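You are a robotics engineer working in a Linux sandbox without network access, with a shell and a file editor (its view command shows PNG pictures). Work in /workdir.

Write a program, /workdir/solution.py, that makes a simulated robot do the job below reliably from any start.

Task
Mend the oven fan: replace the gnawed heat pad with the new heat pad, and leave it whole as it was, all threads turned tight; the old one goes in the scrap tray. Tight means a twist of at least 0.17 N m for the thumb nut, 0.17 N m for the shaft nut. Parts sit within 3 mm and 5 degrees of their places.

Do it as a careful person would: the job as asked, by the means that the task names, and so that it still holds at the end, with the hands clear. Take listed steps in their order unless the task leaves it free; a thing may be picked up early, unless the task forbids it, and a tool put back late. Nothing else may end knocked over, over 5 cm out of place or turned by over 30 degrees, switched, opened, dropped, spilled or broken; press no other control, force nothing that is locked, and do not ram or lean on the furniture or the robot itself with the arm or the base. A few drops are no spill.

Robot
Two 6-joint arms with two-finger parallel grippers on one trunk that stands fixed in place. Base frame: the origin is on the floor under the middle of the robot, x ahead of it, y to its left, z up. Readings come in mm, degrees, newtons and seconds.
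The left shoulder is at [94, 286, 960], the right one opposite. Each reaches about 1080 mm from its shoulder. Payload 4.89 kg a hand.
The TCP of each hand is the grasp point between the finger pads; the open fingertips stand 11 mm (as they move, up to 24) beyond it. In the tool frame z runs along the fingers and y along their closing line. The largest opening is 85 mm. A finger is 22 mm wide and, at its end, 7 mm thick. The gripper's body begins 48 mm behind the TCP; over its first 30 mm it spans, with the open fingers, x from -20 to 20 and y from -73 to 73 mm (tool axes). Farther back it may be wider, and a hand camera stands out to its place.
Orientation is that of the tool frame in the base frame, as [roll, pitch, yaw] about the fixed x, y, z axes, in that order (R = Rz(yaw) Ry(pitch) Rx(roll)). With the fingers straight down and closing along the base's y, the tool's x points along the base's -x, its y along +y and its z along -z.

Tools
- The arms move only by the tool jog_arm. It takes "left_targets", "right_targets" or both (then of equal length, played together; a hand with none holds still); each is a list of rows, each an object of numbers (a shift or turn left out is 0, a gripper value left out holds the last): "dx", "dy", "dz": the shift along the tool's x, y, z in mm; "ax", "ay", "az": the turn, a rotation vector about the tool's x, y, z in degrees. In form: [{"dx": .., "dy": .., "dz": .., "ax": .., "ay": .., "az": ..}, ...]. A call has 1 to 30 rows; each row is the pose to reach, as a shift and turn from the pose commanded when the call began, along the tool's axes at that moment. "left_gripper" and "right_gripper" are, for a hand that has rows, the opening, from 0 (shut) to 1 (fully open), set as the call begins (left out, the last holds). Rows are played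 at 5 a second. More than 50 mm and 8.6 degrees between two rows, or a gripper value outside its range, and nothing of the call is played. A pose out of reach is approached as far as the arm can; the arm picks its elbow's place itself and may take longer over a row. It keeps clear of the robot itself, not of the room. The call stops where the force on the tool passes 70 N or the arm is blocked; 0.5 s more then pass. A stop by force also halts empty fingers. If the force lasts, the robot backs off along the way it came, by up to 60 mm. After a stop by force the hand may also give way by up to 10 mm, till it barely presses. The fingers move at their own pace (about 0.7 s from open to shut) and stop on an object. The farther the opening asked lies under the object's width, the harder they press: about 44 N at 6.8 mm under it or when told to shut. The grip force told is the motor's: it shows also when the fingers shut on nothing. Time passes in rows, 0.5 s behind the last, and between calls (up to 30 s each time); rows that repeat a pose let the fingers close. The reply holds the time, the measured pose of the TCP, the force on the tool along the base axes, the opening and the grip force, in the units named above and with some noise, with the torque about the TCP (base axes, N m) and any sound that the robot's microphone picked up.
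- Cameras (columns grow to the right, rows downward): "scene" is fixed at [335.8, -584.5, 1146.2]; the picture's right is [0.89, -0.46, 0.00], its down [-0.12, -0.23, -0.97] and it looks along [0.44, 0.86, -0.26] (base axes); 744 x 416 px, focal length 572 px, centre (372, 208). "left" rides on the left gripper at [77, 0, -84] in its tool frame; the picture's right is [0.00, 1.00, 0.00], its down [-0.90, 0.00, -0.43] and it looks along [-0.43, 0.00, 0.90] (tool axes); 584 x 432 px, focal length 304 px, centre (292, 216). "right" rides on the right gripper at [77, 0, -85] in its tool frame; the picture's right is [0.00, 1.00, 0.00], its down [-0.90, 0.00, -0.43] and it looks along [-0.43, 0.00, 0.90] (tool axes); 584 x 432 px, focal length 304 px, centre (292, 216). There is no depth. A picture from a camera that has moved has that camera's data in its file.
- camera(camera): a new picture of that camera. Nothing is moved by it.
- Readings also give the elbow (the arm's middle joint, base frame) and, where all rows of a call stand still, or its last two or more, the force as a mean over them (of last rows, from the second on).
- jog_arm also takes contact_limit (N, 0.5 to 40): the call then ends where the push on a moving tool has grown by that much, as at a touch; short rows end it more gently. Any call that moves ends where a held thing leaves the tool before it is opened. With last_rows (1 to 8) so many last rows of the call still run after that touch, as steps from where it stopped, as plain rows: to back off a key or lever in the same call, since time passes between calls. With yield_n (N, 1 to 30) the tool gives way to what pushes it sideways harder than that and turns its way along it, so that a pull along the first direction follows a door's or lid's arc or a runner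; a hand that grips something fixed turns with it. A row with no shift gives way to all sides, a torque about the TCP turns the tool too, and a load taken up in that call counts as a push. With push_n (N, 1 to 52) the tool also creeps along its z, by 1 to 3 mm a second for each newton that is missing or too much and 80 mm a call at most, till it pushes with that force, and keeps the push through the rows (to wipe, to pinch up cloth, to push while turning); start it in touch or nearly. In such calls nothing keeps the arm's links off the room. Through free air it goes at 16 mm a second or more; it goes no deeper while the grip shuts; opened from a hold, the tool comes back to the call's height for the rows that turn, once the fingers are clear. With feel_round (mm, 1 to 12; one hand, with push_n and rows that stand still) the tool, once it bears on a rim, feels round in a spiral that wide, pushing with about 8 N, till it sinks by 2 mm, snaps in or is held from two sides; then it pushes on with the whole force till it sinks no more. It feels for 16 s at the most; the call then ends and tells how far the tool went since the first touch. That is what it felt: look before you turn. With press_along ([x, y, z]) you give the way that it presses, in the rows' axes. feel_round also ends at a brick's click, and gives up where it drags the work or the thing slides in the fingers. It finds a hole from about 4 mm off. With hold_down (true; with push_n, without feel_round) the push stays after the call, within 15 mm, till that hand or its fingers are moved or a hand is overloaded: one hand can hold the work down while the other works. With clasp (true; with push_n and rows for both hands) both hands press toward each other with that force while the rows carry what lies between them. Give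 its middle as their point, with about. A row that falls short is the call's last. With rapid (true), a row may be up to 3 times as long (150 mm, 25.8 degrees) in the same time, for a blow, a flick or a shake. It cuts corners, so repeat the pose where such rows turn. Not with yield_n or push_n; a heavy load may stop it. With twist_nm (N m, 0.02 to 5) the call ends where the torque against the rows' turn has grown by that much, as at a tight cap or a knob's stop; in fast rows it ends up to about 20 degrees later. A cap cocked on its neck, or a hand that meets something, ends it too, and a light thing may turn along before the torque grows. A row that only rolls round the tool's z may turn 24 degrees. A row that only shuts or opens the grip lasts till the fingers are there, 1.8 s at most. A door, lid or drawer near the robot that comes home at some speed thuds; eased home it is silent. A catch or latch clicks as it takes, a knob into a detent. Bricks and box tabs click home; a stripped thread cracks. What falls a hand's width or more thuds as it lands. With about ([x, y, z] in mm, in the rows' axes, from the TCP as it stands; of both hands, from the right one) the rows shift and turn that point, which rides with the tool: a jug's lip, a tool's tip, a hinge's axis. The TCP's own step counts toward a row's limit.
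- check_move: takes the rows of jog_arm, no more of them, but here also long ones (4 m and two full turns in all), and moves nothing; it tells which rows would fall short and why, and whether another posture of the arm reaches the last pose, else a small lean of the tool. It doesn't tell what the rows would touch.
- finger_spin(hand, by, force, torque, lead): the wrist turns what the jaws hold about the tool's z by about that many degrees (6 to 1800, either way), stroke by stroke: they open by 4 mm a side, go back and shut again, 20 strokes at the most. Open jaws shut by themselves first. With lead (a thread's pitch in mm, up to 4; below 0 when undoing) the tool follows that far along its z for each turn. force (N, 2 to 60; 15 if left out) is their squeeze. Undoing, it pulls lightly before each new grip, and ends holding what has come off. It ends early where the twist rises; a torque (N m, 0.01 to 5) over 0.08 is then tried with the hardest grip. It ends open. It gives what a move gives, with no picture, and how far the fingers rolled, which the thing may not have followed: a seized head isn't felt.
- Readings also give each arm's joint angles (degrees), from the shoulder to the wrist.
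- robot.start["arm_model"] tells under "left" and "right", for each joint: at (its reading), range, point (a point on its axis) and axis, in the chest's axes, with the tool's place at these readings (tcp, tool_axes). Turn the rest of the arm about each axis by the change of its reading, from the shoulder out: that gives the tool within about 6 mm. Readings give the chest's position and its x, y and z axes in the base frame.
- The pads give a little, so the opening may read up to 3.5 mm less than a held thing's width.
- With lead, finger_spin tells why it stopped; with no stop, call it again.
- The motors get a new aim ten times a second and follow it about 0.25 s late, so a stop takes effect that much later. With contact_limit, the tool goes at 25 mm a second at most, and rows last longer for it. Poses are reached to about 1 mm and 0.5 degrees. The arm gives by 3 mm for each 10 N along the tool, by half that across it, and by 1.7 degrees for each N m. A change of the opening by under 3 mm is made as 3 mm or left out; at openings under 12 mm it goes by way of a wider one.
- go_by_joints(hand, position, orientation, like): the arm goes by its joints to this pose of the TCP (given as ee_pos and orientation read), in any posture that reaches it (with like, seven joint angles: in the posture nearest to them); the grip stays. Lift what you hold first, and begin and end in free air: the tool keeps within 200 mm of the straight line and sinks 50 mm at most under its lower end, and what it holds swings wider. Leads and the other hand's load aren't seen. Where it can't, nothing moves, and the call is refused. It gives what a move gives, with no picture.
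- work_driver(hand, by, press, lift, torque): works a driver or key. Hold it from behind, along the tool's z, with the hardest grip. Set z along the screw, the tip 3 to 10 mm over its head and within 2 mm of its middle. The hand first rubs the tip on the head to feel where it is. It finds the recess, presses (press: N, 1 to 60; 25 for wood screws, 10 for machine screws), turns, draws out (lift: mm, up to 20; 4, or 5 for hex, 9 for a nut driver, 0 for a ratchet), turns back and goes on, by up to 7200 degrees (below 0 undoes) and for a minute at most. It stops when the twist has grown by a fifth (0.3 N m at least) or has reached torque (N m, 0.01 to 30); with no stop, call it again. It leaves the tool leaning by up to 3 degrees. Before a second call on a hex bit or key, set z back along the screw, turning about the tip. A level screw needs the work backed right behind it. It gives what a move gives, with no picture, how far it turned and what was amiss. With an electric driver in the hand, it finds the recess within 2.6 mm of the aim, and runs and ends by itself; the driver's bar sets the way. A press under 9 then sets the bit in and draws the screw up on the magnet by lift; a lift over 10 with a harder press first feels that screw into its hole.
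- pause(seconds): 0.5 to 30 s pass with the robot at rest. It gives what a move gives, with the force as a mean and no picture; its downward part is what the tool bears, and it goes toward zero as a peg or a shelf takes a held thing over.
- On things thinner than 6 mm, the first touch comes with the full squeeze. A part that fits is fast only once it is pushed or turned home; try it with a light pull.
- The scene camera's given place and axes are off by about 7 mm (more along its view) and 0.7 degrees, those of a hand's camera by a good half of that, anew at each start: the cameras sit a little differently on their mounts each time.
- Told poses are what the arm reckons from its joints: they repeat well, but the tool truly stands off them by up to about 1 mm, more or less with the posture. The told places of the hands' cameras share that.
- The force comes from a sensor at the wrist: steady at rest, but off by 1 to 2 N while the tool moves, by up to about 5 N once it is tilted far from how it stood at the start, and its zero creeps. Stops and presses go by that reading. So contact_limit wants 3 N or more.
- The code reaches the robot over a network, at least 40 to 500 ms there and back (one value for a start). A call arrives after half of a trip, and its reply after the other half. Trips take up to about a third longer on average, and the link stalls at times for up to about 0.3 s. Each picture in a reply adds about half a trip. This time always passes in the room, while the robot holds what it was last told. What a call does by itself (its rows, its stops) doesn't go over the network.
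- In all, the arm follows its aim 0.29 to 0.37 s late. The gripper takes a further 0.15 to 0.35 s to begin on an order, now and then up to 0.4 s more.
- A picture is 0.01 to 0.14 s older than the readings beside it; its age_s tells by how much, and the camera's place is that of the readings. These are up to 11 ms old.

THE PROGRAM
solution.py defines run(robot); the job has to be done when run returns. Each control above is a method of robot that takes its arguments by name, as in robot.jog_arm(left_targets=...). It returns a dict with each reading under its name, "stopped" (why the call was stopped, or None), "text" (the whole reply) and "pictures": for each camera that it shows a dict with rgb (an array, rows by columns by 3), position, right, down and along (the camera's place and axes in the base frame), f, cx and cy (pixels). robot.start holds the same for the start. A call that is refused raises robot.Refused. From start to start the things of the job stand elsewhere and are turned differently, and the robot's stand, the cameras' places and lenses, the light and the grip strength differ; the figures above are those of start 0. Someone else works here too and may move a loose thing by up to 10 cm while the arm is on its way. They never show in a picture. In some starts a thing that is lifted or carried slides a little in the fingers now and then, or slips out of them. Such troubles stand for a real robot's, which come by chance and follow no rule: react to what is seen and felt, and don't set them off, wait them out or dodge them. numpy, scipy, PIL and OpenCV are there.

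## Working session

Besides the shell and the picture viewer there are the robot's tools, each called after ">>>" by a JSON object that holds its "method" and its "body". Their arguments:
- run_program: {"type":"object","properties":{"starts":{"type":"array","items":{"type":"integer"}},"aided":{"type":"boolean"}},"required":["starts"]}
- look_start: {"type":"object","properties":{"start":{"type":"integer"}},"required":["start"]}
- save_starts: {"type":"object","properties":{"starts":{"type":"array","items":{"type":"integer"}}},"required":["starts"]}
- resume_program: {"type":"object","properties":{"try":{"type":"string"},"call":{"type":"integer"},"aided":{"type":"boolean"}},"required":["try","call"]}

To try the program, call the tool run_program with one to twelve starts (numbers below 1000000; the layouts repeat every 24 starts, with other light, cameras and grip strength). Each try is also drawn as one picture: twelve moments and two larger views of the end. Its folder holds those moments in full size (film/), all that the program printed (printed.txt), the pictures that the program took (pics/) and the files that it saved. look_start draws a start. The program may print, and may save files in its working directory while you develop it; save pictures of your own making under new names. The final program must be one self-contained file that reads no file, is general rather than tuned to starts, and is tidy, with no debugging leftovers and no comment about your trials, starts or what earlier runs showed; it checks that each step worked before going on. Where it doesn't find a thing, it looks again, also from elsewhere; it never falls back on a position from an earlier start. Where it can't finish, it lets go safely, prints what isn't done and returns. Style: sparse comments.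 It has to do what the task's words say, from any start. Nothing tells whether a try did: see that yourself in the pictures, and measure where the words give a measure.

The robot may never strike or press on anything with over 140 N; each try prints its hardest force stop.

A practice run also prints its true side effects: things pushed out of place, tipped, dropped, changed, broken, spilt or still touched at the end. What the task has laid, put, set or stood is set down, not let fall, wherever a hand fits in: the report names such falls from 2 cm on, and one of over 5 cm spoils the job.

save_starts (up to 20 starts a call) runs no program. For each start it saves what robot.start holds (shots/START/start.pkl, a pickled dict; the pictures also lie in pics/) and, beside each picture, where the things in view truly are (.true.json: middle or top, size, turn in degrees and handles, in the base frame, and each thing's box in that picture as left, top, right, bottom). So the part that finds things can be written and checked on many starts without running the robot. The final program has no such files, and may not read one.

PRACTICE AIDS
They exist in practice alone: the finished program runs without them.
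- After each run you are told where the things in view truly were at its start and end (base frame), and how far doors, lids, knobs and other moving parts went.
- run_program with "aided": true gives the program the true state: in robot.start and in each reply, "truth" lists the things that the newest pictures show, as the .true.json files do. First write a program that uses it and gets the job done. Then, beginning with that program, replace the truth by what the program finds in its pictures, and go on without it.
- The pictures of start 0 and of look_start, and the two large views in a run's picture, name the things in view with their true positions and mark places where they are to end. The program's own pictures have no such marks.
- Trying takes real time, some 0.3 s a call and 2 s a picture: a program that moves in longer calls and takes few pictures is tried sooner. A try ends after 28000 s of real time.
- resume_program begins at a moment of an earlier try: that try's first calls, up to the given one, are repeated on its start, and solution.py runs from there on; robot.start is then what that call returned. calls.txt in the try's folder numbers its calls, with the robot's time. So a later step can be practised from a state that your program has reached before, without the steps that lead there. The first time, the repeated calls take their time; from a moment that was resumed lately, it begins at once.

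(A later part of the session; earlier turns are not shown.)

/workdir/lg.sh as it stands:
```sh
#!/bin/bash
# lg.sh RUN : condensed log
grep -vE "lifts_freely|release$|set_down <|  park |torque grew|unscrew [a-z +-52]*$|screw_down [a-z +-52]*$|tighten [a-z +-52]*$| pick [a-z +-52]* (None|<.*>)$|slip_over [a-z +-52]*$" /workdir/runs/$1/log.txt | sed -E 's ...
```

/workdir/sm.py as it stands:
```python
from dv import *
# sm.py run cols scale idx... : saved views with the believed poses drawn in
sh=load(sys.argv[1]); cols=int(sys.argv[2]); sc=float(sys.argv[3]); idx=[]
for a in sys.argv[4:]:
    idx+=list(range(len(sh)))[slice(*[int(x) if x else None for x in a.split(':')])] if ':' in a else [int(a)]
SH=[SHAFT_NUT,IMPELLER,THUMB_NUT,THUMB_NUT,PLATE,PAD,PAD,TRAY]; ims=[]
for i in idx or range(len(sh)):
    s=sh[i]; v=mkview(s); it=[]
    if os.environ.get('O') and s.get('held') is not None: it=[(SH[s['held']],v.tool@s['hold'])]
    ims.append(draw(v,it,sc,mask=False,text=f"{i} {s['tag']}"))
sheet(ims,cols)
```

```bash
cd /workdir && echo == 29; ./lg.sh 030_start29 210 | grep -A42 "INJECT gn" | head -44; echo == 37;  ./lg.sh 030_start37 210 | tail -50
```

```text
== 29
 501.7 #227 INJECT gnawed pad <815.8 328.4 890.8 y90.5 t0.1>
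 506.2 #230 lay_in_tray RAISED Slipped('the gnawed pad slipped out of the fingers')
 506.2 #230 scrap RAISED Slipped('the gnawed pad slipped out of the fingers')
 506.2 #230 search gnawed pad
 523.3 #237 identify (view46 view47 view48) gnawed pad <801.4 272.9 897.3 y92 t0> -> True <745.1 270.8 750.9 y125.8 t23.8> 0.88 T[747, 271, 757] y-54 t156
 540.7 #245 identify (view49 view50 view51 view52) gnawed pad <745.1 270.8 750.9 y125.8 t23.8> -> True <745.6 270.6 750.6 y125.9 t23.6> 0.96 T[747, 271, 757] y-54 t156
 540.7 #245 scrap gnawed pad
 540.7 #245 choose_grasp gnawed pad None () -> <-53.3 0.1 28.3 y179.9 t150.3> w54/74 
 552.6 #247 locate view53 gnawed pad -> True <745.1 270.3 750.6 y125.9 t23.6> 1.10 T[747, 271, 757] y-54 t156
 555.9 #249 locate view54 gnawed pad -> True <745.4 270.5 750.6 y125.8 t23.6> 1.11 T[747, 271, 757] y-54 t156
 561 #253 locate view55 gnawed pad -> True <745.4 270.6 750.6 y125.8 t23.6> 1.10 T[747, 271, 757] y-54 t156
 561 #253 search gnawed pad
 573.9 #259 identify (view56 view57 view58) gnawed pad <745.4 270.6 750.6 y125.8 t23.6> -> True <745.3 270.8 750.9 y125.8 t23.4> 0.94 T[747, 271, 757] y-54 t156
 591.9 #267 identify (view59 view60 view61 view62) gnawed pad <745.3 270.8 750.9 y125.8 t23.4> -> True <745.5 270.6 750.6 y125.8 t23.6> 0.96 T[747, 271, 757] y-54 t156
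 591.9 #267 choose_grasp gnawed pad None (<785.9 233.9 776.4 y-54.3 t142.9>) -> <-53.4 0 28.3 y0 t150> w54/74 
 608.8 #270 locate view63 gnawed pad -> True <745.5 270.7 750.6 y125.8 t23.6> 1.16 T[747, 271, 757] y-54 t156
 612.1 #272 locate view64 gnawed pad -> True <745.4 270.8 750.6 y125.7 t23.6> 1.14 T[747, 271, 757] y-54 t156
 617 #276 locate view65 gnawed pad -> True <745.5 270.5 750.6 y125.8 t23.6> 1.16 T[747, 271, 757] y-54 t156
 617 #276 search gnawed pad
 635.3 #283 identify (view66 view67 view68) gnawed pad <745.5 270.5 750.6 y125.8 t23.6> -> True <745.3 270.8 751 y125.8 t23.5> 0.94 T[747, 271, 757] y-54 t156
 653.4 #291 identify (view69 view70 view71 view72) gnawed pad <745.3 270.8 751 y125.8 t23.5> -> True <745.6 270.7 750.7 y125.9 t23.6> 0.94 T[747, 271, 757] y-54 t156
 653.4 #291 choose_grasp gnawed pad None (<785.9 233.9 776.4 y-54.3 t142.9> <785.9 233.9 776.4 y125.8 t142.4>) -> <-22 -0 27.3 y180 t180> w54/74 
 665.9 #293 locate view73 gnawed pad -> True <745.8 270.6 750.7 y125.8 t23.6> 1.17 T[747, 271, 757] y-54 t156
 669 #297 locate view74 gnawed pad -> True <745.9 270.6 750.7 y125.8 t23.6> 1.15 T[747, 271, 757] y-54 t156
 669 #297 search gnawed pad
 681.6 #303 identify (view75 view76 view77) gnawed pad <745.9 270.6 750.7 y125.8 t23.6> -> True <745.2 270.9 751 y125.9 t23.5> 0.94 T[747, 271, 757] y-54 t156
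 699.9 #311 identify (view78 view79 view80 view81) gnawed pad <745.2 270.9 751 y125.9 t23.5> -> True <745.5 270.7 750.7 y125.8 t23.6> 0.95 T[747, 271, 757] y-54 t156
 699.9 #311 choose_grasp gnawed pad None (<785.9 233.9 776.4 y-54.3 t142.9> <785.9 233.9 776.4 y125.8 t142.4> <767.3 259.2 775.6 y-54.1 t156.4>) -> <-22 -0 27.3 y-0 t180> w54/74 
 718.5 #314 locate view82 gnawed pad -> True <745.5 270.7 750.7 y125.8 t23.6> 1.15 T[747, 271, 757] y-54 t156
 721.5 #318 locate view83 gnawed pad -> True <745.7 270.7 750.7 y125.8 t23.6> 1.15 T[747, 271, 757] y-54 t156
 721.5 #318 search gnawed pad
 739.6 #325 identify (view84 view85 view86) gnawed pad <745.7 270.7 750.7 y125.8 t23.6> -> True <745.4 270.9 750.7 y125.8 t23.4> 0.95 T[747, 271, 757] y-54 t156
 758 #333 identify (view87 view88 view89 view90) gnawed pad <745.4 270.9 750.7 y125.8 t23.4> -> True <745.5 270.7 750.7 y125.9 t23.7> 0.96 T[747, 271, 757] y-54 t156
 758 #333 choose_grasp gnawed pad None (<785.9 233.9 776.4 y-54.3 t142.9> <785.9 233.9 776.4 y125.8 t142.4> <767.3 259.2 775.6 y-54.1 t156.4> <767.3 259.2 775.6 y125.8 t156.4>) -> <-48.9 0 30.1 y180 t165> w54/7
 770.3 #335 locate view91 gnawed pad -> True <745.7 270.6 750.7 y125.8 t23.7> 1.13 T[747, 271, 757] y-54 t156
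 773.7 #339 locate view92 gnawed pad -> True <745.7 270.6 750.7 y125.8 t23.7> 1.13 T[747, 271, 757] y-54 t156
 773.7 #339 search gnawed pad
 786.3 #345 identify (view93 view94 view95) gnawed pad <745.7 270.6 750.7 y125.8 t23.7> -> True <745.2 270.7 750.9 y125.9 t23.5> 0.94 T[747, 271, 757] y-54 t156
 804.9 #353 identify (view96 view97 view98 view99) gnawed pad <745.2 270.7 750.9 y125.9 t23.5> -> True <745.6 270.4 750.5 y125.8 t23.6> 0.94 T[747, 271, 757] y-54 t156
 804.9 #353 choose_grasp gnawed pad None (<785.9 233.9 776.4 y-54.3 t142.9> <785.9 233.9 776.4 y125.8 t142.4> <767.3 259.2 775.6 y-54.1 t156.4> <767.3 259.2 775.6 y125.8 t156.4> <783.9 238.1 778.2 y-54.1 t152.1
 822.8 #356 locate view100 gnawed pad -> True <745.5 271 750.5 y125.7 t23.6> 1.17 T[747, 271, 757] y-54 t156
 826.2 #360 locate view101 gnawed pad -> True <745.3 270.8 750.5 y125.7 t23.6> 1.16 T[747, 271, 757] y-54 t156
 826.2 #360 search gnawed pad
== 37
 821.1 #323 refit thumb nut-52
 821.1 #323 choose_grasp thumb nut-52 <867.4 244.1 825.3 y89.9 t0> () -> <9.8 5.7 -15.6 y30 t30> w24/39 
 837.9 #325 locate view84 thumb nut-52 -> True <870.1 131.1 752.8 y26.2 t180> 1.05 T[871, 132, 747] y-39 t180
 842 #327 locate view85 thumb nut-52 -> False <870.1 131.1 752.8 y26.2 t180> 0.00 
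 845.5 #330 locate view86 thumb nut-52 -> False <870.1 131.1 752.8 y26.2 t180> 0.00 
 845.5 #330 search thumb nut-52
 863.1 #336 identify (view87 view88 view89) thumb nut-52 <870.1 131.1 752.8 y26.2 t180> -> True <802.2 198.5 752.8 y0.6 t180> 0.96 alt 0.86/t0 
 883.5 #344 identify (view90 view91 view92 view93) thumb nut-52 <802.2 198.5 752.8 y0.6 t180> -> True <802.1 198.2 752.8 y-8.9 t180> 1.04 
 883.5 #344 choose_grasp thumb nut-52 <867.4 244.1 825.3 y89.9 t0> (<859.4 131.9 768.4 y-3.8 t150>) -> <10.9 -2.9 -15.6 y-15 t30> w24/39 
 899 #346 locate view94 thumb nut-52 -> True <801.5 198.2 752.8 y-8.9 t180> 1.06 
 903.3 #348 locate view95 thumb nut-52 -> True <801.8 198.4 752.8 y-8.9 t180> 1.04 
 907.1 #350 locate view96 thumb nut-52 -> True <801.3 198.3 752.8 y-8.9 t180> 0.94 
 913.6 #354 locate view97 thumb nut-52 -> True <806.9 197 752.8 y-8.9 t180> 1.09 T[808, 198, 747] y-42 t180
 913.6 #354 choose_grasp thumb nut-52 <867.4 244.1 825.3 y89.9 t0> (<859.4 131.9 768.4 y-3.8 t150>) -> <10.9 -2.9 -15.6 y-15 t30> w24/39 
 920.5 #356 locate view98 thumb nut-52 -> True <806.8 197.3 752.8 y-8.9 t180> 1.09 T[808, 198, 747] y-42 t180
 924.7 #358 locate view99 thumb nut-52 -> True <806.9 197.2 752.8 y-8.9 t180> 1.04 T[808, 198, 747] y-42 t180
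 928.5 #360 locate view100 thumb nut-52 -> True <806.7 197 752.8 y-8.9 t180> 0.95 T[808, 198, 747] y-42 t180
 934.7 #364 locate view101 thumb nut-52 -> False <806.7 197 752.8 y-8.9 t180> 0.00 
 934.7 #364 search thumb nut-52
 952.5 #370 identify (view102 view103 view104) thumb nut-52 <806.7 197 752.8 y-8.9 t180> -> True <815.5 196.6 752.8 y-17.2 t180> 1.02 alt 0.90/t0 
 973.1 #378 identify (view105 view106 view107 view108) thumb nut-52 <815.5 196.6 752.8 y-17.2 t180> -> True <815.4 196.3 752.8 y-7.3 t180> 1.01 alt 0.79/t0 
 973.1 #378 choose_grasp thumb nut-52 <867.4 244.1 825.3 y89.9 t0> (<859.4 131.9 768.4 y-3.8 t150> <795.7 195.8 768.4 y6.1 t150>) -> <2.9 -10.9 -15.6 y-75 t30> w24/39 
 991.5 #381 locate view109 thumb nut-52 -> True <815.1 195.5 752.8 y-7.3 t180> 1.05 
 995.6 #383 locate view110 thumb nut-52 -> True <814.9 195.5 752.8 y-7.3 t180> 1.02 
 999.3 #385 locate view111 thumb nut-52 -> True <814.9 195.3 752.8 y-7.3 t180> 0.92 
 1005.8 #389 locate view112 thumb nut-52 -> True <817.1 199.9 752.8 y-7.3 t180> 1.06 
 1005.8 #389 choose_grasp thumb nut-52 <867.4 244.1 825.3 y89.9 t0> (<859.4 131.9 768.4 y-3.8 t150> <795.7 195.8 768.4 y6.1 t150>) -> <2.9 -10.9 -15.6 y-75 t30> w24/39 
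 1015.4 #391 locate view113 thumb nut-52 -> True <817.2 199.8 752.8 y-7.3 t180> 1.03 
 1019.6 #393 locate view114 thumb nut-52 -> True <817.2 199.6 752.8 y-7.3 t180> 1.02 
 1023.5 #395 locate view115 thumb nut-52 -> True <817.2 199.5 752.8 y-7.3 t180> 0.91 
 1030.1 #399 locate view116 thumb nut-52 -> True <818.2 203.5 752.8 y-7.3 t180> 1.03 
 1030.1 #399 choose_grasp thumb nut-52 <867.4 244.1 825.3 y89.9 t0> (<859.4 131.9 768.4 y-3.8 t150> <795.7 195.8 768.4 y6.1 t150>) -> <2.9 -10.9 -15.6 y-75 t30> w24/39 
 1039.9 #401 locate view117 thumb nut-52 -> True <818.2 203.6 752.8 y-7.3 t180> 1.04 
 1044.1 #403 locate view118 thumb nut-52 -> True <818.3 204 752.8 y-7.3 t180> 1.02 
 1047.9 #405 locate view119 thumb nut-52 -> True <818.6 203.4 752.8 y-7.3 t180> 0.93 
 1054.2 #409 locate view120 thumb nut-52 -> True <820.8 207 752.8 y-7.3 t180> 1.03 T[821, 209, 747] y-28 t180
 1054.2 #409 choose_grasp thumb nut-52 <867.4 244.1 825.3 y89.9 t0> (<859.4 131.9 768.4 y-3.8 t150> <795.7 195.8 768.4 y6.1 t150>) -> <2.9 -10.9 -15.6 y-75 t30> w24/39 
 1064.2 #411 locate view121 thumb nut-52 -> True <820.7 206.9 752.8 y-7.3 t180> 1.04 T[821, 209, 747] y-28 t180
 1068.6 #413 locate view122 thumb nut-52 -> True <820.4 206.8 752.8 y-7.3 t180> 1.02 T[821, 209, 747] y-28 t180
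 1072.4 #415 locate view123 thumb nut-52 -> True <820.3 206.5 752.8 y-7.3 t180> 0.93 T[821, 209, 747] y-28 t180
 1079.1 #419 locate view124 thumb nut-52 -> True <822.3 210.8 752.8 y-7.3 t180> 1.01 
 1079.1 #419 choose_grasp thumb nut-52 <867.4 244.1 825.3 y89.9 t0> (<859.4 131.9 768.4 y-3.8 t150> <795.7 195.8 768.4 y6.1 t150>) -> <5.7 -9.8 -15.6 y-60 t30> w24/39 
 1088.4 #421 locate view125 thumb nut-52 -> True <822.3 210.8 752.8 y-7.3 t180> 1.04 
 1092.6 #423 locate view126 thumb nut-52 -> True <822 211 752.8 y-7.3 t180> 1.02 
 1096.3 #425 locate view127 thumb nut-52 -> True <821.7 210.9 752.8 y-7.3 t180> 0.94 
 1103.1 #429 locate view128 thumb nut-52 -> True <825.8 215.1 752.8 y-7.3 t180> 1.02 T[827, 217, 747] y-33 t180
 1103.1 #429 pick RAISED Unfinished('the thumb nut could not be picked up')
 1103.1 #429 refit RAISED Unfinished('the thumb nut could not be picked up')
 1103.1 #429 withdraw
 1111.2 #432 cpu 151
```

```bash
cd /workdir && grep -E " #(250|251|252|273|274|275|294|295|296) " runs/030_start29/moves.txt | cut -c1-330; echo; grep -E " #(349|351|352|353|361|362|363|386|387) " runs/030_start37/moves.txt | cut -c1-330; echo; for d in runs/0{17,18,19,21,22,23,24,25,27,28,29,30}_*; do [ -f $d/log.txt ] && awk -v d=$d '/INJECT/{inj=1} /(remove|refit|scrap) RAISED Slipped/{ if(!inj) {print d, $0; show=2}; inj=0 } /identify/{ if(show>0){show--; if(show==0) print "      ", $0} }' $d/log.txt; done | sed -E 's/ z\[[0-9., ]*\]//g; s/  +/ /g; s/identify \(.*\)//' | cut -c1-200
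```

```text
  558.6 #250 jog_arm n=10 [ 0.62 -0.85 23.85  2.37  1.8   0.46] {'contact_limit': 4} [789.7, 231.7, 781.1] [-153.8, -27.3, 112.9] [0.7, -0.6, 1.0] [-0.16, -0.02, -0.01] 74.5 stopped in row 9 (left hand): the force on the tool changed by as much as was asked; the commanded pose now lies on the row's line, as far along as the tool
  559.5 #251 jog_arm n=1 [0. 0. 0. 0. 0. 0.] {'left_gripper': 0.8705882352941177} [789.9, 231.9, 781.2] [-153.7, -27.3, 112.9] [0.3, -2.6, 1.5] [-0.15, -0.03, -0.05] 74.0 
  561.0 #252 jog_arm n=4 [  0.    -0.   -68.7   -9.03  -6.89  -1.8 ] {} [828.4, 218.0, 836.2] [-164.7, -21.5, 117.3] [0.1, 0.1, 0.1] [-0.04, 0.03, -0.02] 74.5 
  614.6 #273 jog_arm n=10 [-0.88  1.24 24.04 -2.81 -2.04  0.63] {'contact_limit': 4} [789.5, 231.6, 781.4] [153.4, 27.3, -67.2] [0.7, -0.5, 1.4] [-0.06, 0.02, 0.0] 74.5 stopped in row 8 (left hand): the force on the tool changed by as much as was asked; the commanded pose now lies on the row's line, as far along as the tool got
  615.5 #274 jog_arm n=1 [0. 0. 0. 0. 0. 0.] {'left_gripper': 0.8705882352941177} [789.7, 231.8, 781.4] [153.4, 27.2, -67.3] [0.4, -2.8, 1.5] [-0.08, 0.01, -0.06] 74.0 
  617.0 #275 jog_arm n=4 [  0.     0.   -68.56   9.43   7.19  -1.84] {} [828.9, 218.3, 836.5] [164.6, 21.4, -62.7] [1.4, -0.1, 1.3] [-0.03, 0.12, 0.02] 74.5 
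  667.2 #294 jog_arm n=12 [-0.2   0.15 50.93 -0.    0.01  0.03] {'contact_limit': 4} [798.4, 281.2, 849.2] [-157.9, 0.1, 126.0] [3.6, 1.7, 5.0] [-0.02, 0.1, -0.03] 76.8 stopped in row 3 (left hand): the force on the tool changed by as much as was asked; the commanded pose now lies on the row's line, as far along as the tool got
  668.1 #295 jog_arm n=1 [0. 0. 0. 0. 0. 0.] {'left_gripper': 0.8705882352941177} [798.4, 281.1, 849.3] [-157.9, 0.1, 126.0] [3.6, 2.2, 5.1] [-0.02, 0.11, -0.04] 76.8 
  669.0 #296 jog_arm n=1 [-0.  0.  0.  0. -0. -0.] {} [798.4, 281.1, 849.3] [-157.9, 0.1, 126.0] [3.7, 2.1, 5.2] [0.0, 0.12, -0.04] 76.8 

  907.1 #349 jog_arm n=10 [-0.27  0.2  24.04  0.03 -0.06 -0.05] {'contact_limit': 4} [790.6, 196.3, 768.3] [-179.9, 30.2, -173.9] [0.4, -0.3, -0.6] [0.04, 0.02, 0.03] 39.3 
  909.7 #351 jog_arm n=1 [0. 0. 0. 0. 0. 0.] {'left_gripper': 0.1411764705882353} [790.0, 196.2, 771.9] [-179.7, 30.4, -173.8] [-2.0, -1.9, 5.7] [0.1, -0.01, 0.04] 11.9 
  911.8 #352 jog_arm n=1 [0. 0. 0. 0. 0. 0.] {'left_gripper': 0.4588235294117647} [789.9, 196.1, 772.1] [-179.7, 30.4, -173.8] [0.4, -1.0, -0.5] [0.13, 0.0, 0.07] 39.3 
  913.6 #353 jog_arm n=4 [  0.    -0.   -71.27  -0.    -0.    -0.  ] {} [754.6, 193.4, 830.0] [179.9, 30.0, -174.0] [0.4, -1.0, -0.7] [0.14, 0.0, 0.06] 39.3 
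  930.9 #361 jog_arm n=1 [0. 0. 0. 0. 0. 0.] {'left_gripper': 0.1411764705882353} [796.6, 195.8, 770.6] [179.9, 30.2, -174.0] [-1.0, -0.3, 4.0] [0.13, 0.02, 0.06] 12.5 
  932.9 #362 jog_arm n=1 [0. 0. 0. 0. 0. 0.] {'left_gripper': 0.4588235294117647} [796.4, 195.8, 770.8] [179.9, 30.0, -174.0] [0.8, -0.9, -0.7] [0.13, 0.03, 0.06] 39.3 
  934.7 #363 jog_arm n=4 [  0.     0.   -75.19  -0.    -0.    -0.  ] {} [758.1, 191.8, 833.2] [179.9, 30.1, -174.0] [0.8, -0.9, -0.7] [0.13, 0.05, 0.07] 39.3 
 1001.9 #386 jog_arm n=1 [0. 0. 0. 0. 0. 0.] {'left_gripper': 0.1411764705882353} [810.4, 183.9, 771.5] [-179.7, 30.2, -111.9] [-1.4, -2.6, 5.3] [0.22, -0.01, -0.02] 11.6 
 1004.0 #387 jog_arm n=1 [0. 0. 0. 0. 0. 0.] {'left_gripper': 0.4588235294117647} [810.3, 183.7, 771.6] [-179.8, 30.1, -112.0] [-0.3, -1.4, -0.5] [0.23, -0.04, -0.03] 38.9 

runs/019_start7 474.0 #219 scrap RAISED Slipped('gnawed pad')
runs/027_start51 935.3 #469 refit RAISED Slipped('the impeller slipped out of the fingers')
 970.2 #483  impeller <895.3 -496.3 741.4 y-29.7 t0.0> -> True <895.1 -496.4 740.9 y-29.7 t0.0> 1.04 T[894.0, -496.0, 749.0] y-165.0 t0
runs/027_start65 178.9 #84 remove RAISED Slipped('the impeller slipped out of the fingers')
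 215.1 #98  impeller <732.9 468.8 739.8 y-6.0 t0.0> -> True <733.2 468.9 739.8 y-6.0 t0.0> 1.08 T[734.0, 469.0, 749.0] y-141.0 t0
runs/028_start24 255.5 #109 remove RAISED Slipped('the impeller slipped out of the fingers')
 290.9 #123  impeller <818.5 247.7 850.7 y0.2 t0.0> -> True <818.5 247.7 850.7 y0.2 t0.0> 1.01 alt 0.85/t180 T[819.0, 247.0, 859.0] y-90.0 t0
runs/028_start24 1387.6 #586 refit RAISED Slipped('the impeller slipped out of the fingers')
 1422.2 #600  impeller <818.9 392.8 744.2 y23.4 t2.9> -> True <818.9 393.0 744.1 y23.4 t3.0> 1.01 T[819.0, 393.0, 752.0] y-112.0 t3
runs/028_start26 656.1 #254 remove RAISED Slipped('the clamp plate slipped out of the fingers')
 696.5 #269  clamp plate <818.4 296.8 823.4 y89.7 t0.0> -> True <818.4 296.9 823.4 y89.7 t0.0> 0.83 alt 0.70/t180 T[818.0, 297.0, 831.0] y-90.0 t0
runs/028_start32 949.0 #440 refit RAISED Slipped('the impeller slipped out of the fingers')
 983.8 #454  impeller <727.8 462.8 739.8 y0.2 t0.0> -> True <727.7 462.7 739.8 y0.1 t0.0> 1.12 T[728.0, 462.0, 749.0] y-90.0 t0
runs/030_start34 1189.8 #504 refit RAISED Slipped('the shaft nut slipped out of the fingers')
 1224.0 #518  shaft nut <814.6 366.9 759.7 y11.7 t180.0> -> True <814.1 366.7 759.7 y13.3 t180.0> 1.03 alt 0.68/t40 T[813.0, 368.0, 749.0] y-143.0 t180
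runs/030_start35 899.2 #407 refit RAISED Slipped('the thumb nut slipped out of the fingers')
 928.4 #421  thumb nut-52 <732.1 529.7 740.2 y141.6 t0.0> -> True <732.3 529.8 740.2 y141.6 t0.0> 1.03 alt 0.98/t0 T[854.0, 432.0, 747.0] y158.0 t0 T[731.0, 530.0, 747.0] y118.0 t0
runs/030_start38 240.7 #95 remove RAISED Slipped('the shaft nut slipped out of the fingers')
 274.5 #109  shaft nut <781.8 461.1 757.8 y-8.2 t180.0> -> True <781.7 461.1 757.8 y-17.1 t180.0> 1.08 T[782.0, 460.0, 749.0] y-72.0 t180
runs/030_start39 983.6 #440 refit RAISED Slipped('the thumb nut slipped out of the fingers')
 1012.8 #454  thumb nut+52 <909.1 328.8 739.8 y150.8 t0.0> -> True <909.2 328.6 739.8 y150.8 t0.0> 1.05 alt 0.65/t179 T[909.0, 328.0, 747.0] y144.0 t0 T[818.0, 195.0, 833.0] y117.0 t0
```

```bash
cd /workdir && cat t18.py; python sm.py 030_start30 3 0.8 40 41 42 46 47 48
```

```text
from t9 import *
run,name,off,i,n=sys.argv[1],sys.argv[2],float(sys.argv[3]),int(sys.argv[4]),int(sys.argv[5])
sh=load(run+'/'); sc=scene_at(sh,i,n)
part=[p for p in sc.parts if p.name==name and p.offset==off][0]
views=[mkview(sh[i+k]) for k in range(n)]; at=part.pose
def f(x): return f"<{x[0,3]:.1f} {x[1,3]:.1f} {x[2,3]:.1f} y{yaw_of(x):.0f} t{tilt_of(x):.0f}>"
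print(f(at))
for v in views: v.screens=sc.obstacles(part)
print([f(g) for g in hunt(views,part,at,sc.inland,sc.bench)])
r,p=sc.rate(views,part,at,FREE); print(r,f(p),colour_share(views,part,p),[colour_share([v],part,p) for v in views])
print(sc.identify(views,part,at),sorted([(round(r,2),f(p)) for r,p in sc.found],reverse=True)[:4])
```

View /workdir/m.png

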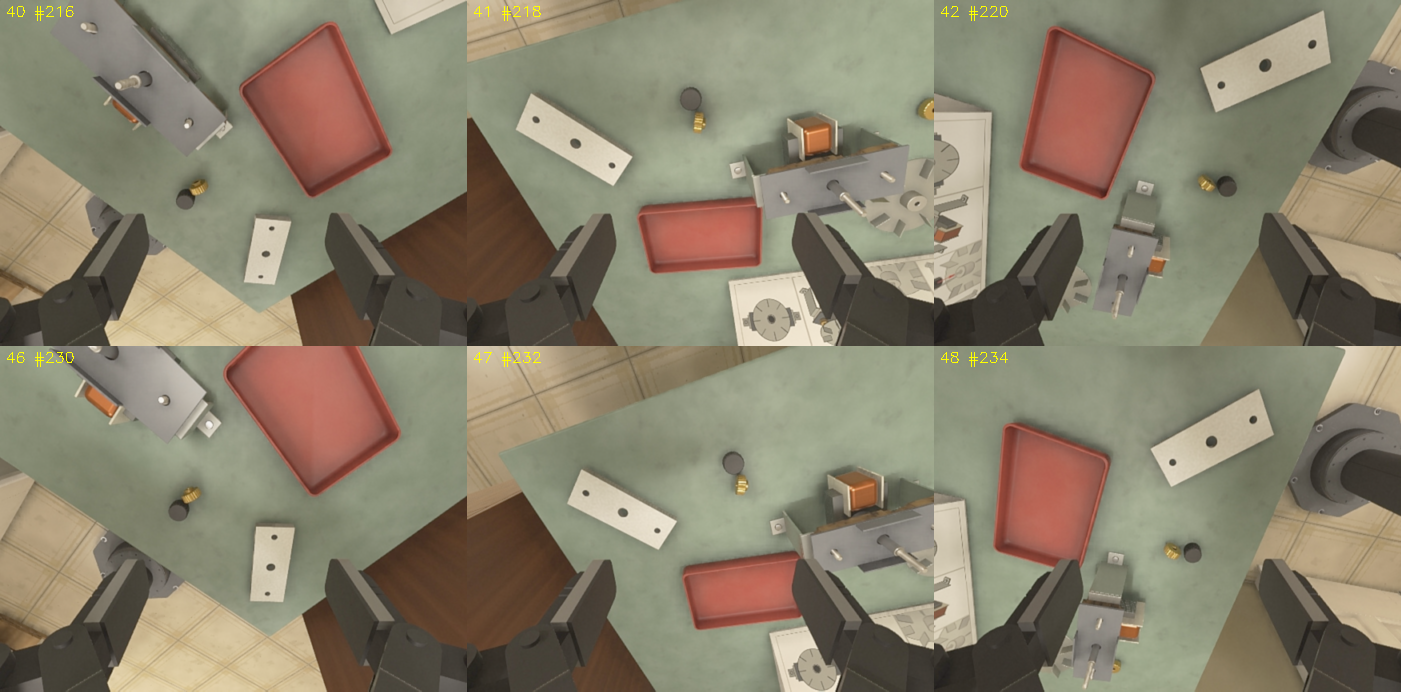

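```bash
cd /workdir && ./lg.sh 030_start30 200 | grep -E "locate.*shaft nut"; python t18.py 030_start30 "thumb nut" -52 40 3; python sm.py 030_start29 3 0.8 49 50 53 54 55 74
```

```text
 164.6 #73 locate view15 shaft nut -> True <742.2 128.1 739.9 y87.2 t0> 1.23 T[743, 128, 749] y90 t0
<796.1 109.5 810.8 y137 t0>
['<740.7 129.2 751.8 y62 t87>']
0.0 <796.1 109.5 810.8 y137 t0> 0.0 [np.float32(0.0), np.float32(0.0), np.float32(0.0)]
False [(np.float64(0.05), '<817.2 195.3 832.4 y90 t0>'), (np.float64(0.05), '<787.5 402.5 740.4 y-0 t0>'), (np.float64(0.05), '<742.4 125.4 740.4 y6 t0>'), (np.float64(0.05), '<741.9 125.5 740.4 y2 t0>')]
```

View /workdir/m.png

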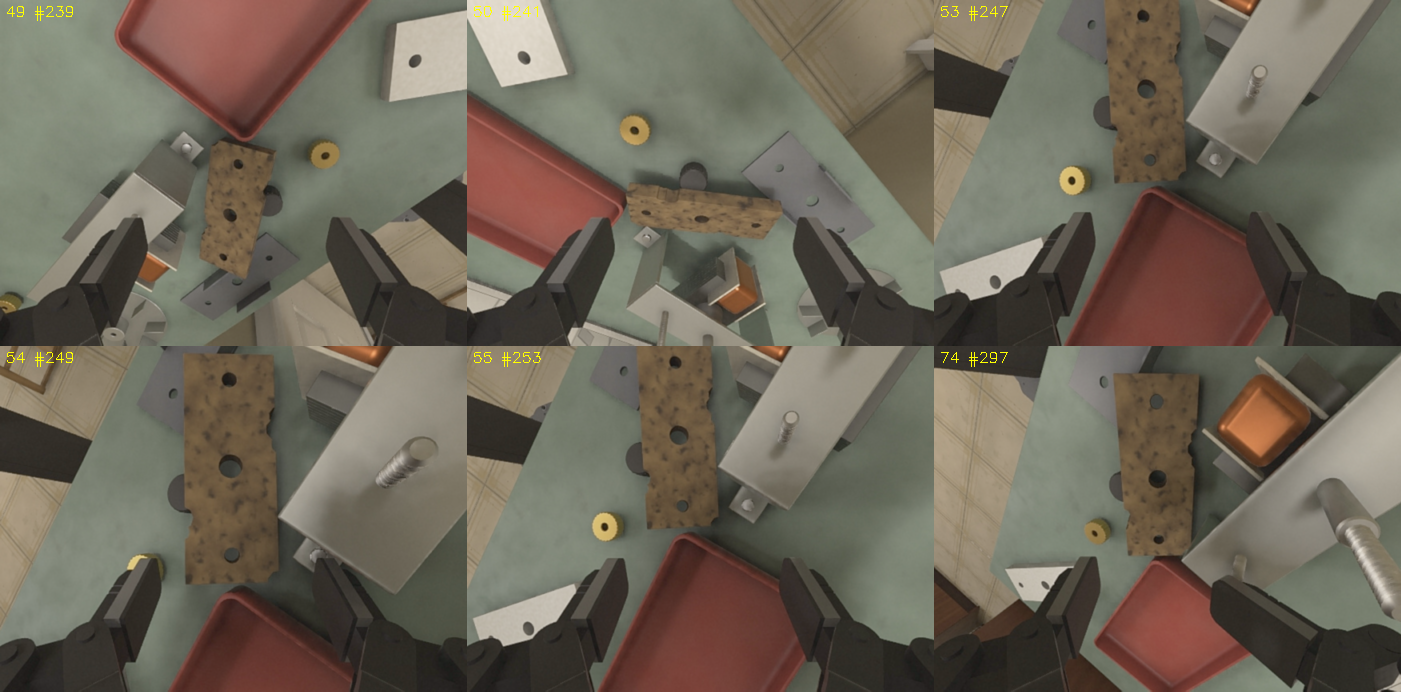

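```bash
cd /workdir && for d in runs/0{22,23,24,25,27,28,30}_*; do [ -f $d/log.txt ] && grep -E "choose_grasp (thumb|shaft)|take (thumb|shaft)|choose_spot (thumb|shaft)|identify \(view[0-9]+ view[0-9]+ view[0-9]+ view[0-9]+\) (thumb|shaft)" $d/log.txt | sed -E 's/ z\[[0-9., ]*\]//g; s/  +/ /g; s/identify \(.*\) (.*) <.*> -> /seen \1 /; s/ <[^>]*> \(.*\) ->/ ->/; s/ T\[.*//' | awk -v d=$d '/seen/ && !/ t0.0>/ {on=1} on{print substr(d,6), $0} /seen/ && / t0.0>/{on=0}' | cut -c1-150 | head -16; done
```

```text
022_start55  219.8 #88 seen shaft nut True <955.2 583.8 758.3 y18.7 t178.2> 1.02
022_start55  219.8 #88 choose_grasp shaft nut None () -> <16.0 -0.0 -10.0 y-0.0 t45.0> w24/39 
022_start55  277.0 #111 seen shaft nut True <955.1 584.2 757.6 y11.9 t180.0> 1.04
022_start55  277.0 #111 choose_grasp shaft nut None (<939.9 578.4 768.0 y18.7 t133.9>) -> <11.3 11.3 -10.0 y45.0 t45.0> w24/39 
023_start55  379.6 #152 seen thumb nut+52 True <780.1 442.8 739.7 y73.2 t1.0> 1.05 alt 0.68/t41
023_start55  379.6 #152 choose_grasp thumb nut+52 None () -> <0.0 0.0 27.2 y-60.0 t180.0> w24/39 
023_start55  399.0 #160 take thumb nut+52 <780.1 442.1 739.7 y73.2 t1.0> 24 -> None [ 0.46 -0.9 -27.47 -0.11 -0.14 60.2 ] w24.8
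023_start55  401.3 #161 choose_spot thumb nut+52 -> <823.6 593.0 740.4 y73.2 t0.0> 
023_start55  520.4 #207 take thumb nut-52 <869.7 294.1 840.3 y150.5 t0.0> 24 -> None [ -0.01 0.1 -28.12 -0.3 0. 0. ] w24.8
023_start55  520.4 #207 choose_spot thumb nut-52 -> <959.4 293.9 740.4 y150.5 t0.0> 
023_start55  674.8 #280 choose_grasp thumb nut-52 None () -> <-0.0 -0.0 27.2 y-0.0 t180.0> w24/39 
023_start55  690.1 #288 take thumb nut-52 <960.5 294.0 740.4 y150.5 t0.0> 24 -> None [ -0.25 0.01 -27.62 -0.1 0.2 -0.1 ] w24.8
023_start55  859.0 #355 seen thumb nut-52 True <869.2 293.4 825.6 y134.7 t1.0> 1.06 alt 0.70/t179
023_start55  964.8 #394 take thumb nut-52 <868.4 294.2 839.1 y150.4 t0.0> 24 -> None [ -0. -0.14 -29.14 -0.1 -0.2 -0. ] w24.8
023_start55  1138.4 #467 seen thumb nut-52 True <869.3 293.5 825.6 y134.9 t0.8> 1.04 alt 0.70/t45
023_start55  1247.0 #506 take thumb nut-52 <868.4 294.0 839.4 y150.4 t0.0> 24 -> None [ -0.01 0.11 -28.66 -0.1 0. 0. ] w24.8
023_start55  1367.8 #557 choose_grasp thumb nut+52 None () -> <0.0 0.0 27.2 y-45.0 t180.0> w24/39 
023_start55  1383.1 #565 take thumb nut+52 <823.4 591.8 740.4 y73.1 t0.0> 24 -> None [ 2.2 -1.11 -27.12 -0.02 0.23 44.6 ] w24.8
023_start55  1552.0 #638 choose_grasp shaft nut None () -> <0.0 0.0 29.2 y180.0 t180.0> w24/39 
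023_start55  1565.3 #646 take shaft nut <824.7 510.3 739.9 y154.4 t0.0> 24 -> None [ 0.49 -0.08 -28.92 0.31 -0.16 -180. ] w24.5
023_start57  903.0 #395 seen thumb nut+52 True <917.9 396.5 826.0 y120.1 t1.1> 1.02 alt 0.68/t179
023_start57  1006.1 #434 take thumb nut+52 <918.0 396.7 840.6 y157.5 t0.0> 24 -> None [ -0.01 0.54 -27.74 0. 0. -0. ] w24.8
023_start57  1219.0 #526 choose_grasp shaft nut None () -> <0.0 0.0 29.2 y180.0 t180.0> w24/39 
023_start57  1231.2 #534 take shaft nut <873.4 509.7 739.9 y153.9 t0.0> 24 -> None [ -0.22 -0.82 -29.39 -0.31 0. -179.8 ] w24.8
025_start62  354.4 #152 seen thumb nut+52 True <917.6 527.0 753.0 y4.0 t180.0> 0.97
025_start62  354.4 #152 choose_grasp thumb nut+52 None () -> <10.9 -2.9 -15.6 y-15.0 t30.0> w24/39 
025_start62  377.8 #160 take thumb nut+52 <917.4 527.3 753.0 y4.0 t180.0> 24 -> None [ 2.27 0.2 -19.23 -19.51 -149.02 5.57] w23.7
025_start62  379.8 #161 choose_spot thumb nut+52 -> <682.1 318.6 750.7 y-98.5 t79.0> 
025_start62  390.1 #163 choose_spot thumb nut+52 -> <697.1 318.6 750.7 y-102.6 t79.0> 
025_start62  434.1 #183 seen thumb nut+52 False <697.5 318.1 751.8 y73.5 t90.0> 0.54
025_start62  469.3 #197 seen thumb nut+52 False <697.5 319.1 749.1 y73.1 t81.2> 0.54
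025_start62  504.3 #211 seen thumb nut+52 False <698.8 325.8 739.5 y73.1 t0.0> 0.53
025_start62  539.1 #225 seen thumb nut+52 False <697.9 318.4 751.8 y73.7 t90.0> 0.54
025_start62  574.5 #239 seen thumb nut+52 True <697.3 318.3 751.8 y72.6 t90.0> 0.75
028_start24  684.2 #278 seen thumb nut-52 True <845.4 149.8 754.2 y69.1 t180.0> 1.00 alt 0.71/t0 
028_start24  684.2 #278 choose_grasp thumb nut-52 None () -> <1.5 -5.7 -13.9 y-75.0 t15.0> w24/39 
028_start24  716.7 #287 take thumb nut-52 <845.1 149.8 754.2 y69.1 t180.0> 24 -> None [ 2.54 -0.59 -14.99 -101.79 -133.01 13.81] w24.8
028_start24  718.9 #288 choose_spot thumb nut-52 () -> <668.2 240.4 753.9 y97.7 t94.2> 
028_start24  775.4 #310 seen thumb nut-52 True <664.3 240.7 751.6 y-66.0 t89.2> 0.87 alt 0.76/t89
028_start24  775.4 #310 choose_grasp thumb nut-52 None () -> <-19.6 0.0 23.3 y180.0 t120.0> w24/39 
028_start24  799.3 #319 take thumb nut-52 <664.2 241.4 751.6 y-66.0 t89.2> 24 -> None [ 10.88 0.4 -28.56 -90.3 -0.37 155.52] w23.1
028_start24  801.4 #320 choose_spot thumb nut-52 () -> <788.2 105.4 740.7 y-36.0 t0.0> 
028_start24  1016.4 #422 choose_grasp thumb nut-52 -> <-0.0 0.0 27.2 y120.0 t180.0> w24/39 
028_start24  1029.0 #430 take thumb nut-52 <788.9 105.8 740.7 y-35.9 t0.0> 24 -> None [ -0.12 0.03 -27.4 0.18 0.31 -119.75] w24.8
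028_start24  1158.8 #488 choose_grasp thumb nut+52 -> <0.0 0.0 27.2 y-75.0 t180.0> w24/39 
028_start24  1172.9 #496 take thumb nut+52 <727.6 375.1 740.7 y90.9 t0.0> 24 -> None [ -0.27 0.75 -27.41 -0.28 0.35 75. ] w24.8
028_start24  1459.9 #615 choose_grasp shaft nut -> <0.0 0.0 29.2 y-0.0 t180.0> w24/39 
028_start24  1478.1 #624 take shaft nut <908.7 143.4 740.2 y117.2 t0.0> 24 -> None [ 0.06 -0.63 -29.2 0.1 -0.4 -0.2 ] w24.8
030_start27  1150.5 #488 seen thumb nut+52 True <1002.4 -198.3 753.0 y3.8 t180.0> 0.96
030_start27  1150.5 #488 choose_grasp thumb nut+52 -> <9.8 -5.7 -15.6 y-30.0 t30.0> w24/39 
030_start27  1177.0 #496 take thumb nut+52 <1003.0 -200.3 753.0 y3.8 t180.0> 24 -> None [ 2.69 -1.83 -19.91 -39.43 -145.36 10.72] w23.1
030_start27  1179.0 #497 choose_spot thumb nut+52 () -> <646.7 -235.6 750.8 y69.7 t78.9> 
030_start27  1229.1 #518 seen thumb nut+52 True <648.0 -236.7 750.3 y-119.4 t88.2> 0.97 alt 0.89/t90
030_start27  1229.1 #518 choose_grasp thumb nut+52 -> <-21.1 5.7 17.9 y165.0 t105.0> w24/39 
030_start27  1252.5 #527 take thumb nut+52 <649.2 -237.5 750.3 y-119.4 t88.2> 24 -> None [ 11.7 -1.48 -26.15 101.83 -13.53 -133.13] w23.7
030_start27  1254.6 #528 choose_spot thumb nut+52 () -> <676.7 -130.6 740.0 y-89.4 t3.9> 
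030_start27  1270.3 #535 choose_grasp thumb nut+52 -> <-1.7 1.1 27.0 y120.2 t173.5> w24/39 
030_start27  1283.8 #543 take thumb nut+52 <676.2 -130.1 740.0 y-89.7 t0.0> 24 -> None [ 0.58 -0.49 -27.06 8.31 -0.37 -119.64] w23.1
030_start27  1572.9 #696 choose_grasp shaft nut -> <0.0 0.0 29.2 y-135.0 t180.0> w24/39 
030_start27  1579.4 #701 choose_grasp shaft nut -> <0.0 0.0 29.2 y-135.0 t180.0> w24/39 
030_start27  1590.7 #709 take shaft nut <874.5 -424.8 739.5 y130.9 t0.0> 24 -> None [ 0.24 -1.12 -29.48 -0.19 -0.22 135.1 ] w24.3
030_start27  1633.8 #728 seen shaft nut True <877.7 -331.6 739.5 y141.3 t0.0> 0.97
030_start33  183.6 #85 seen shaft nut True <891.9 346.6 863.0 y-100.3 t91.3> 0.91 alt 0.78/t36
030_start33  183.6 #85 choose_grasp shaft nut None () -> <-19.0 -5.1 25.3 y-165.0 t120.0> w24/39 
030_start33  208.0 #94 take shaft nut <891.8 345.9 863.0 y-100.3 t91.3> 24 -> None [ 11.46 -0.04 -29.48 -83.02 -10.66 144.2 ] w25.0
030_start33  209.8 #95 choose_spot shaft nut () -> <827.7 437.8 739.8 y-40.3 t0.0> 
030_start34  1224.0 #518 seen shaft nut True <814.1 366.7 759.7 y13.3 t180.0> 1.03 alt 0.68/t40
030_start34  1224.0 #518 choose_grasp shaft nut -> <13.9 8.0 -10.0 y30.0 t45.0> w24/39 
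030_start34  1281.0 #539 seen shaft nut True <814.0 366.6 760.5 y25.4 t178.5> 1.02 alt 0.70/t39
030_start34  1281.0 #539 choose_grasp shaft nut -> <15.5 4.1 -10.0 y15.0 t45.0> w24/39 
030_start34  1306.6 #547 take shaft nut <812.4 365.4 760.5 y25.4 t178.5> 24 -> None [ 3.47 -1.08 -17.68 17.38 -134.11 -6.95] w23.2
030_start34  1309.0 #548 choose_spot shaft nut () -> <748.8 265.0 753.1 y93.4 t63.5> 
030_start34  1372.2 #570 seen shaft nut True <749.2 262.1 752.4 y-81.0 t85.3> 0.97 alt 0.73/t27
030_start34  1372.2 #570 choose_grasp shaft nut -> <-16.6 0.0 23.6 y180.0 t120.0> w24/39 
030_start34  1400.3 #579 take shaft nut <748.9 258.9 752.4 y-81.0 t85.3> 24 -> None [ 9.05 0.38 -24.57 89.5 -0.23 -155.78] w24.8
030_start34  1402.7 #580 choose_spot shaft nut () -> <778.8 385.0 745.0 y-21.0 t15.9> 
030_start34  1460.0 #601 seen shaft nut True <779.9 385.1 742.0 y-20.8 t0.0> 1.10
030_start35  455.0 #201 seen thumb nut-52 True <795.9 57.9 753.7 y12.7 t180.0> 1.00 alt 0.72/t0 
030_start35  455.0 #201 choose_grasp thumb nut-52 None () -> <-2.9 10.9 -15.6 y-75.0 t30.0> w24/39 
030_start35  485.8 #210 take thumb nut-52 <795.7 56.4 753.7 y12.7 t180.0> 24 -> None [ -2.46 -0.09 -21.22 93.72 122.11 24.89] w23.2
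030_start35  487.8 #211 choose_spot thumb nut-52 () -> <713.9 59.6 755.1 y-9.3 t102.5> 
030_start35  535.2 #232 seen thumb nut-52 True <710.6 59.7 751.0 y21.6 t89.2> 0.94 alt 0.83/t90
030_start35  535.2 #232 choose_grasp thumb nut-52 None () -> <-21.9 0.0 17.9 y180.0 t105.0> w24/39 
030_start35  551.2 #240 take thumb nut-52 <709.9 58.7 751.0 y21.6 t89.2> 24 -> None [ 12.08 0.79 -25.78 109.58 -0.36 -142.72] w23.2
030_start35  552.9 #241 choose_spot thumb nut-52 () -> <728.9 539.6 740.7 y141.6 t3.9> 
030_start35  878.5 #396 choose_grasp thumb nut-52 -> <-6.8 6.8 28.6 y135.0 t150.0> w24/39 
030_start35  895.9 #405 take thumb nut-52 <731.3 538.5 740.7 y141.6 t0.0> 24 -> None [ 5.79 1.08 -29.5 35.27 -14.67 -131.34] w23.2
030_start35  928.4 #421 seen thumb nut-52 True <732.3 529.8 740.2 y141.6 t0.0> 1.03 alt 0.98/t0
030_start37  821.1 #323 seen thumb nut-52 True <870.8 131.1 752.8 y26.2 t180.0> 1.02
030_start37  821.1 #323 choose_grasp thumb nut-52 -> <9.8 5.7 -15.6 y30.0 t30.0> w24/39 
030_start37  883.5 #344 seen thumb nut-52 True <802.1 198.2 752.8 y-8.9 t180.0> 1.04 
030_start37  883.5 #344 choose_grasp thumb nut-52 -> <10.9 -2.9 -15.6 y-15.0 t30.0> w24/39 
030_start37  913.6 #354 choose_grasp thumb nut-52 -> <10.9 -2.9 -15.6 y-15.0 t30.0> w24/39 
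030_start37  973.1 #378 seen thumb nut-52 True <815.4 196.3 752.8 y-7.3 t180.0> 1.01 alt 0.79/t0 
030_start37  973.1 #378 choose_grasp thumb nut-52 -> <2.9 -10.9 -15.6 y-75.0 t30.0> w24/39 
030_start37  1005.8 #389 choose_grasp thumb nut-52 -> <2.9 -10.9 -15.6 y-75.0 t30.0> w24/39 
030_start37  1030.1 #399 choose_grasp thumb nut-52 -> <2.9 -10.9 -15.6 y-75.0 t30.0> w24/39 
030_start37  1054.2 #409 choose_grasp thumb nut-52 -> <2.9 -10.9 -15.6 y-75.0 t30.0> w24/39 
030_start37  1079.1 #419 choose_grasp thumb nut-52 -> <5.7 -9.8 -15.6 y-60.0 t30.0> w24/39 
030_start38  211.4 #85 seen shaft nut True <788.7 460.1 757.8 y30.9 t180.0> 1.06
030_start38  211.4 #85 choose_grasp shaft nut None () -> <13.9 8.0 -10.0 y30.0 t45.0> w24/39 
030_start38  236.7 #93 take shaft nut <786.7 460.2 757.8 y30.9 t180.0> 24 -> None [ 1.14 0.41 -15.07 34.97 -131.03 -14.46] w24.5
030_start38  274.5 #109 seen shaft nut True <781.7 461.1 757.8 y-17.1 t180.0> 1.08
030_start38  274.5 #109 choose_grasp shaft nut None () -> <13.9 -8.0 -10.0 y-30.0 t45.0> w24/39 
030_start38  297.4 #117 take shaft nut <779.5 461.5 757.8 y-17.1 t180.0> 24 -> None [ 0.24 1.26 -15.17 -35.1 -131.06 14.99] w24.8
030_start38  299.7 #118 choose_spot shaft nut () -> <727.7 387.6 755.3 y127.2 t99.1> 
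030_start38  355.6 #139 seen shaft nut True <727.6 395.3 750.7 y-50.3 t86.1> 0.90 alt 0.72/t0
030_start38  355.6 #139 choose_grasp shaft nut None () -> <-19.2 0.0 10.0 y0.0 t90.0> w24/39 
030_start38  378.2 #147 take shaft nut <728.0 395.6 750.7 y-50.3 t86.1> 24 -> None [ -9.69 0.11 -19.23 -0.02 89.97 0.02] w24.8
030_start38  380.4 #148 choose_spot shaft nut () -> <772.7 462.6 748.4 y9.7 t43.0> 
030_start38  428.2 #168 seen shaft nut True <767.1 461.3 740.1 y10.0 t0.0> 1.10
030_start39  1225.8 #557 seen shaft nut True <850.5 333.1 758.4 y-2.5 t178.8> 0.93 alt 0.69/t0
030_start39  1225.8 #557 choose_grasp shaft nut -> <-8.2 4.8 -10.7 y150.0 t29.5> w24/39 
030_start39  1249.0 #565 take shaft nut <851.6 332.6 758.4 y-2.5 t178.8> 24 -> None [ 2.44 0.68 -14.23 161.43 -42.83 -42.26] w23.1
030_start39  1250.8 #566 choose_spot shaft nut () -> <728.2 337.5 754.0 y24.4 t95.1> 
030_start39  1295.2 #586 seen shaft nut True <725.6 336.8 750.4 y25.5 t84.9> 0.93 alt 0.74/t18
030_start39  1295.2 #586 choose_grasp shaft nut -> <-21.9 5.9 10.0 y165.0 t90.0> w24/39 
030_start39  1314.3 #594 take shaft nut <725.8 336.4 750.4 y25.5 t84.9> 24 -> None [ 10.34 0.42 -22.53 119.45 -15.64 -119.45] w25.2
030_start39  1316.2 #595 choose_spot shaft nut () -> <698.2 202.5 743.6 y-65.4 t19.6> 
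030_start39  1379.0 #617 seen shaft nut True <696.8 201.4 739.8 y-65.3 t0.0> 1.08 alt 0.70/t0
030_start40  191.7 #85 seen shaft nut True <791.5 136.6 760.6 y-106.8 t138.2> 0.83 alt 0.67/t33
030_start40  191.7 #85 choose_grasp shaft nut None () -> <-11.7 -6.8 -7.5 y-150.0 t45.0> w24/39 
030_start40  215.6 #94 take shaft nut <799.3 137.4 760.6 y-106.8 t138.2> 24 -> None [ 9.14 -4.71 -17.09 -151.35 -40.5 62.44] w24.5
030_start40  217.4 #95 choose_spot shaft nut () -> <727.5 452.5 750.8 y-61.2 t63.6> 
030_start40  271.6 #117 seen shaft nut True <727.7 448.1 750.4 y-49.7 t85.6> 0.93 alt 0.70/t40
030_start40  271.6 #117 choose_grasp shaft nut None () -> <-19.2 -0.0 10.0 y0.0 t90.0> w24/39 
030_start40  292.8 #125 take shaft nut <727.4 448.0 750.4 y-49.7 t85.6> 24 -> None [-10.12 -0.06 -19.32 0.16 89.62 -0.18] w24.8
030_start40  294.8 #126 choose_spot shaft nut () -> <817.5 512.5 747.9 y-19.7 t42.9> 
030_start40  337.1 #146 seen shaft nut True <812.0 515.0 739.6 y-19.9 t0.0> 1.14
030_start41  457.2 #191 seen thumb nut+52 True <857.7 442.4 751.6 y66.6 t91.6> 0.94 alt 0.81/t88
030_start41  457.2 #191 choose_grasp thumb nut+52 None () -> <-21.9 0.0 17.9 y180.0 t105.0> w24/39 
030_start41  473.6 #199 take thumb nut+52 <858.2 442.3 751.6 y66.6 t91.6> 24 -> None [ 11.63 0.68 -25.92 109.11 0.49 -143.03] w23.1
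030_start41  475.6 #200 choose_spot thumb nut+52 () -> <653.6 428.5 741.0 y-53.4 t3.9> 
030_start41  602.4 #248 take thumb nut-52 <818.5 294.6 840.7 y150.6 t0.0> 24 -> None [ -0.01 -0.64 -27.54 0.2 -0.1 0. ] w24.8
030_start41  602.4 #248 choose_spot thumb nut-52 () -> <878.5 114.5 740.5 y120.6 t0.0> 
030_start41  763.4 #329 choose_grasp thumb nut-52 -> <0.0 -0.0 27.2 y-135.0 t180.0> w24/39 
030_start41  776.7 #337 take thumb nut-52 <877.2 115.3 740.5 y120.8 t0.0> 24 -> None [ -0.77 0.15 -27.7 0.22 -0.19 135. ] w24.8
030_start41  895.9 #392 choose_grasp thumb nut+52 -> <-0.0 -0.0 27.2 y60.0 t180.0> w24/39 
030_start41  910.0 #400 take thumb nut+52 <653.4 428.8 741.0 y-53.5 t0.0> 24 -> None [ -0.16 0.16 -27.22 0.14 -0.04 -60.06] w24.8
030_start41  1064.2 #473 choose_grasp shaft nut -> <-0.0 -0.0 29.2 y-45.0 t180.0> w24/39 
030_start41  1078.5 #481 take shaft nut <863.1 196.9 740.0 y124.3 t0.0> 24 -> None [ 0.27 -0.67 -28.8 0.23 0.02 45. ] w24.8
```

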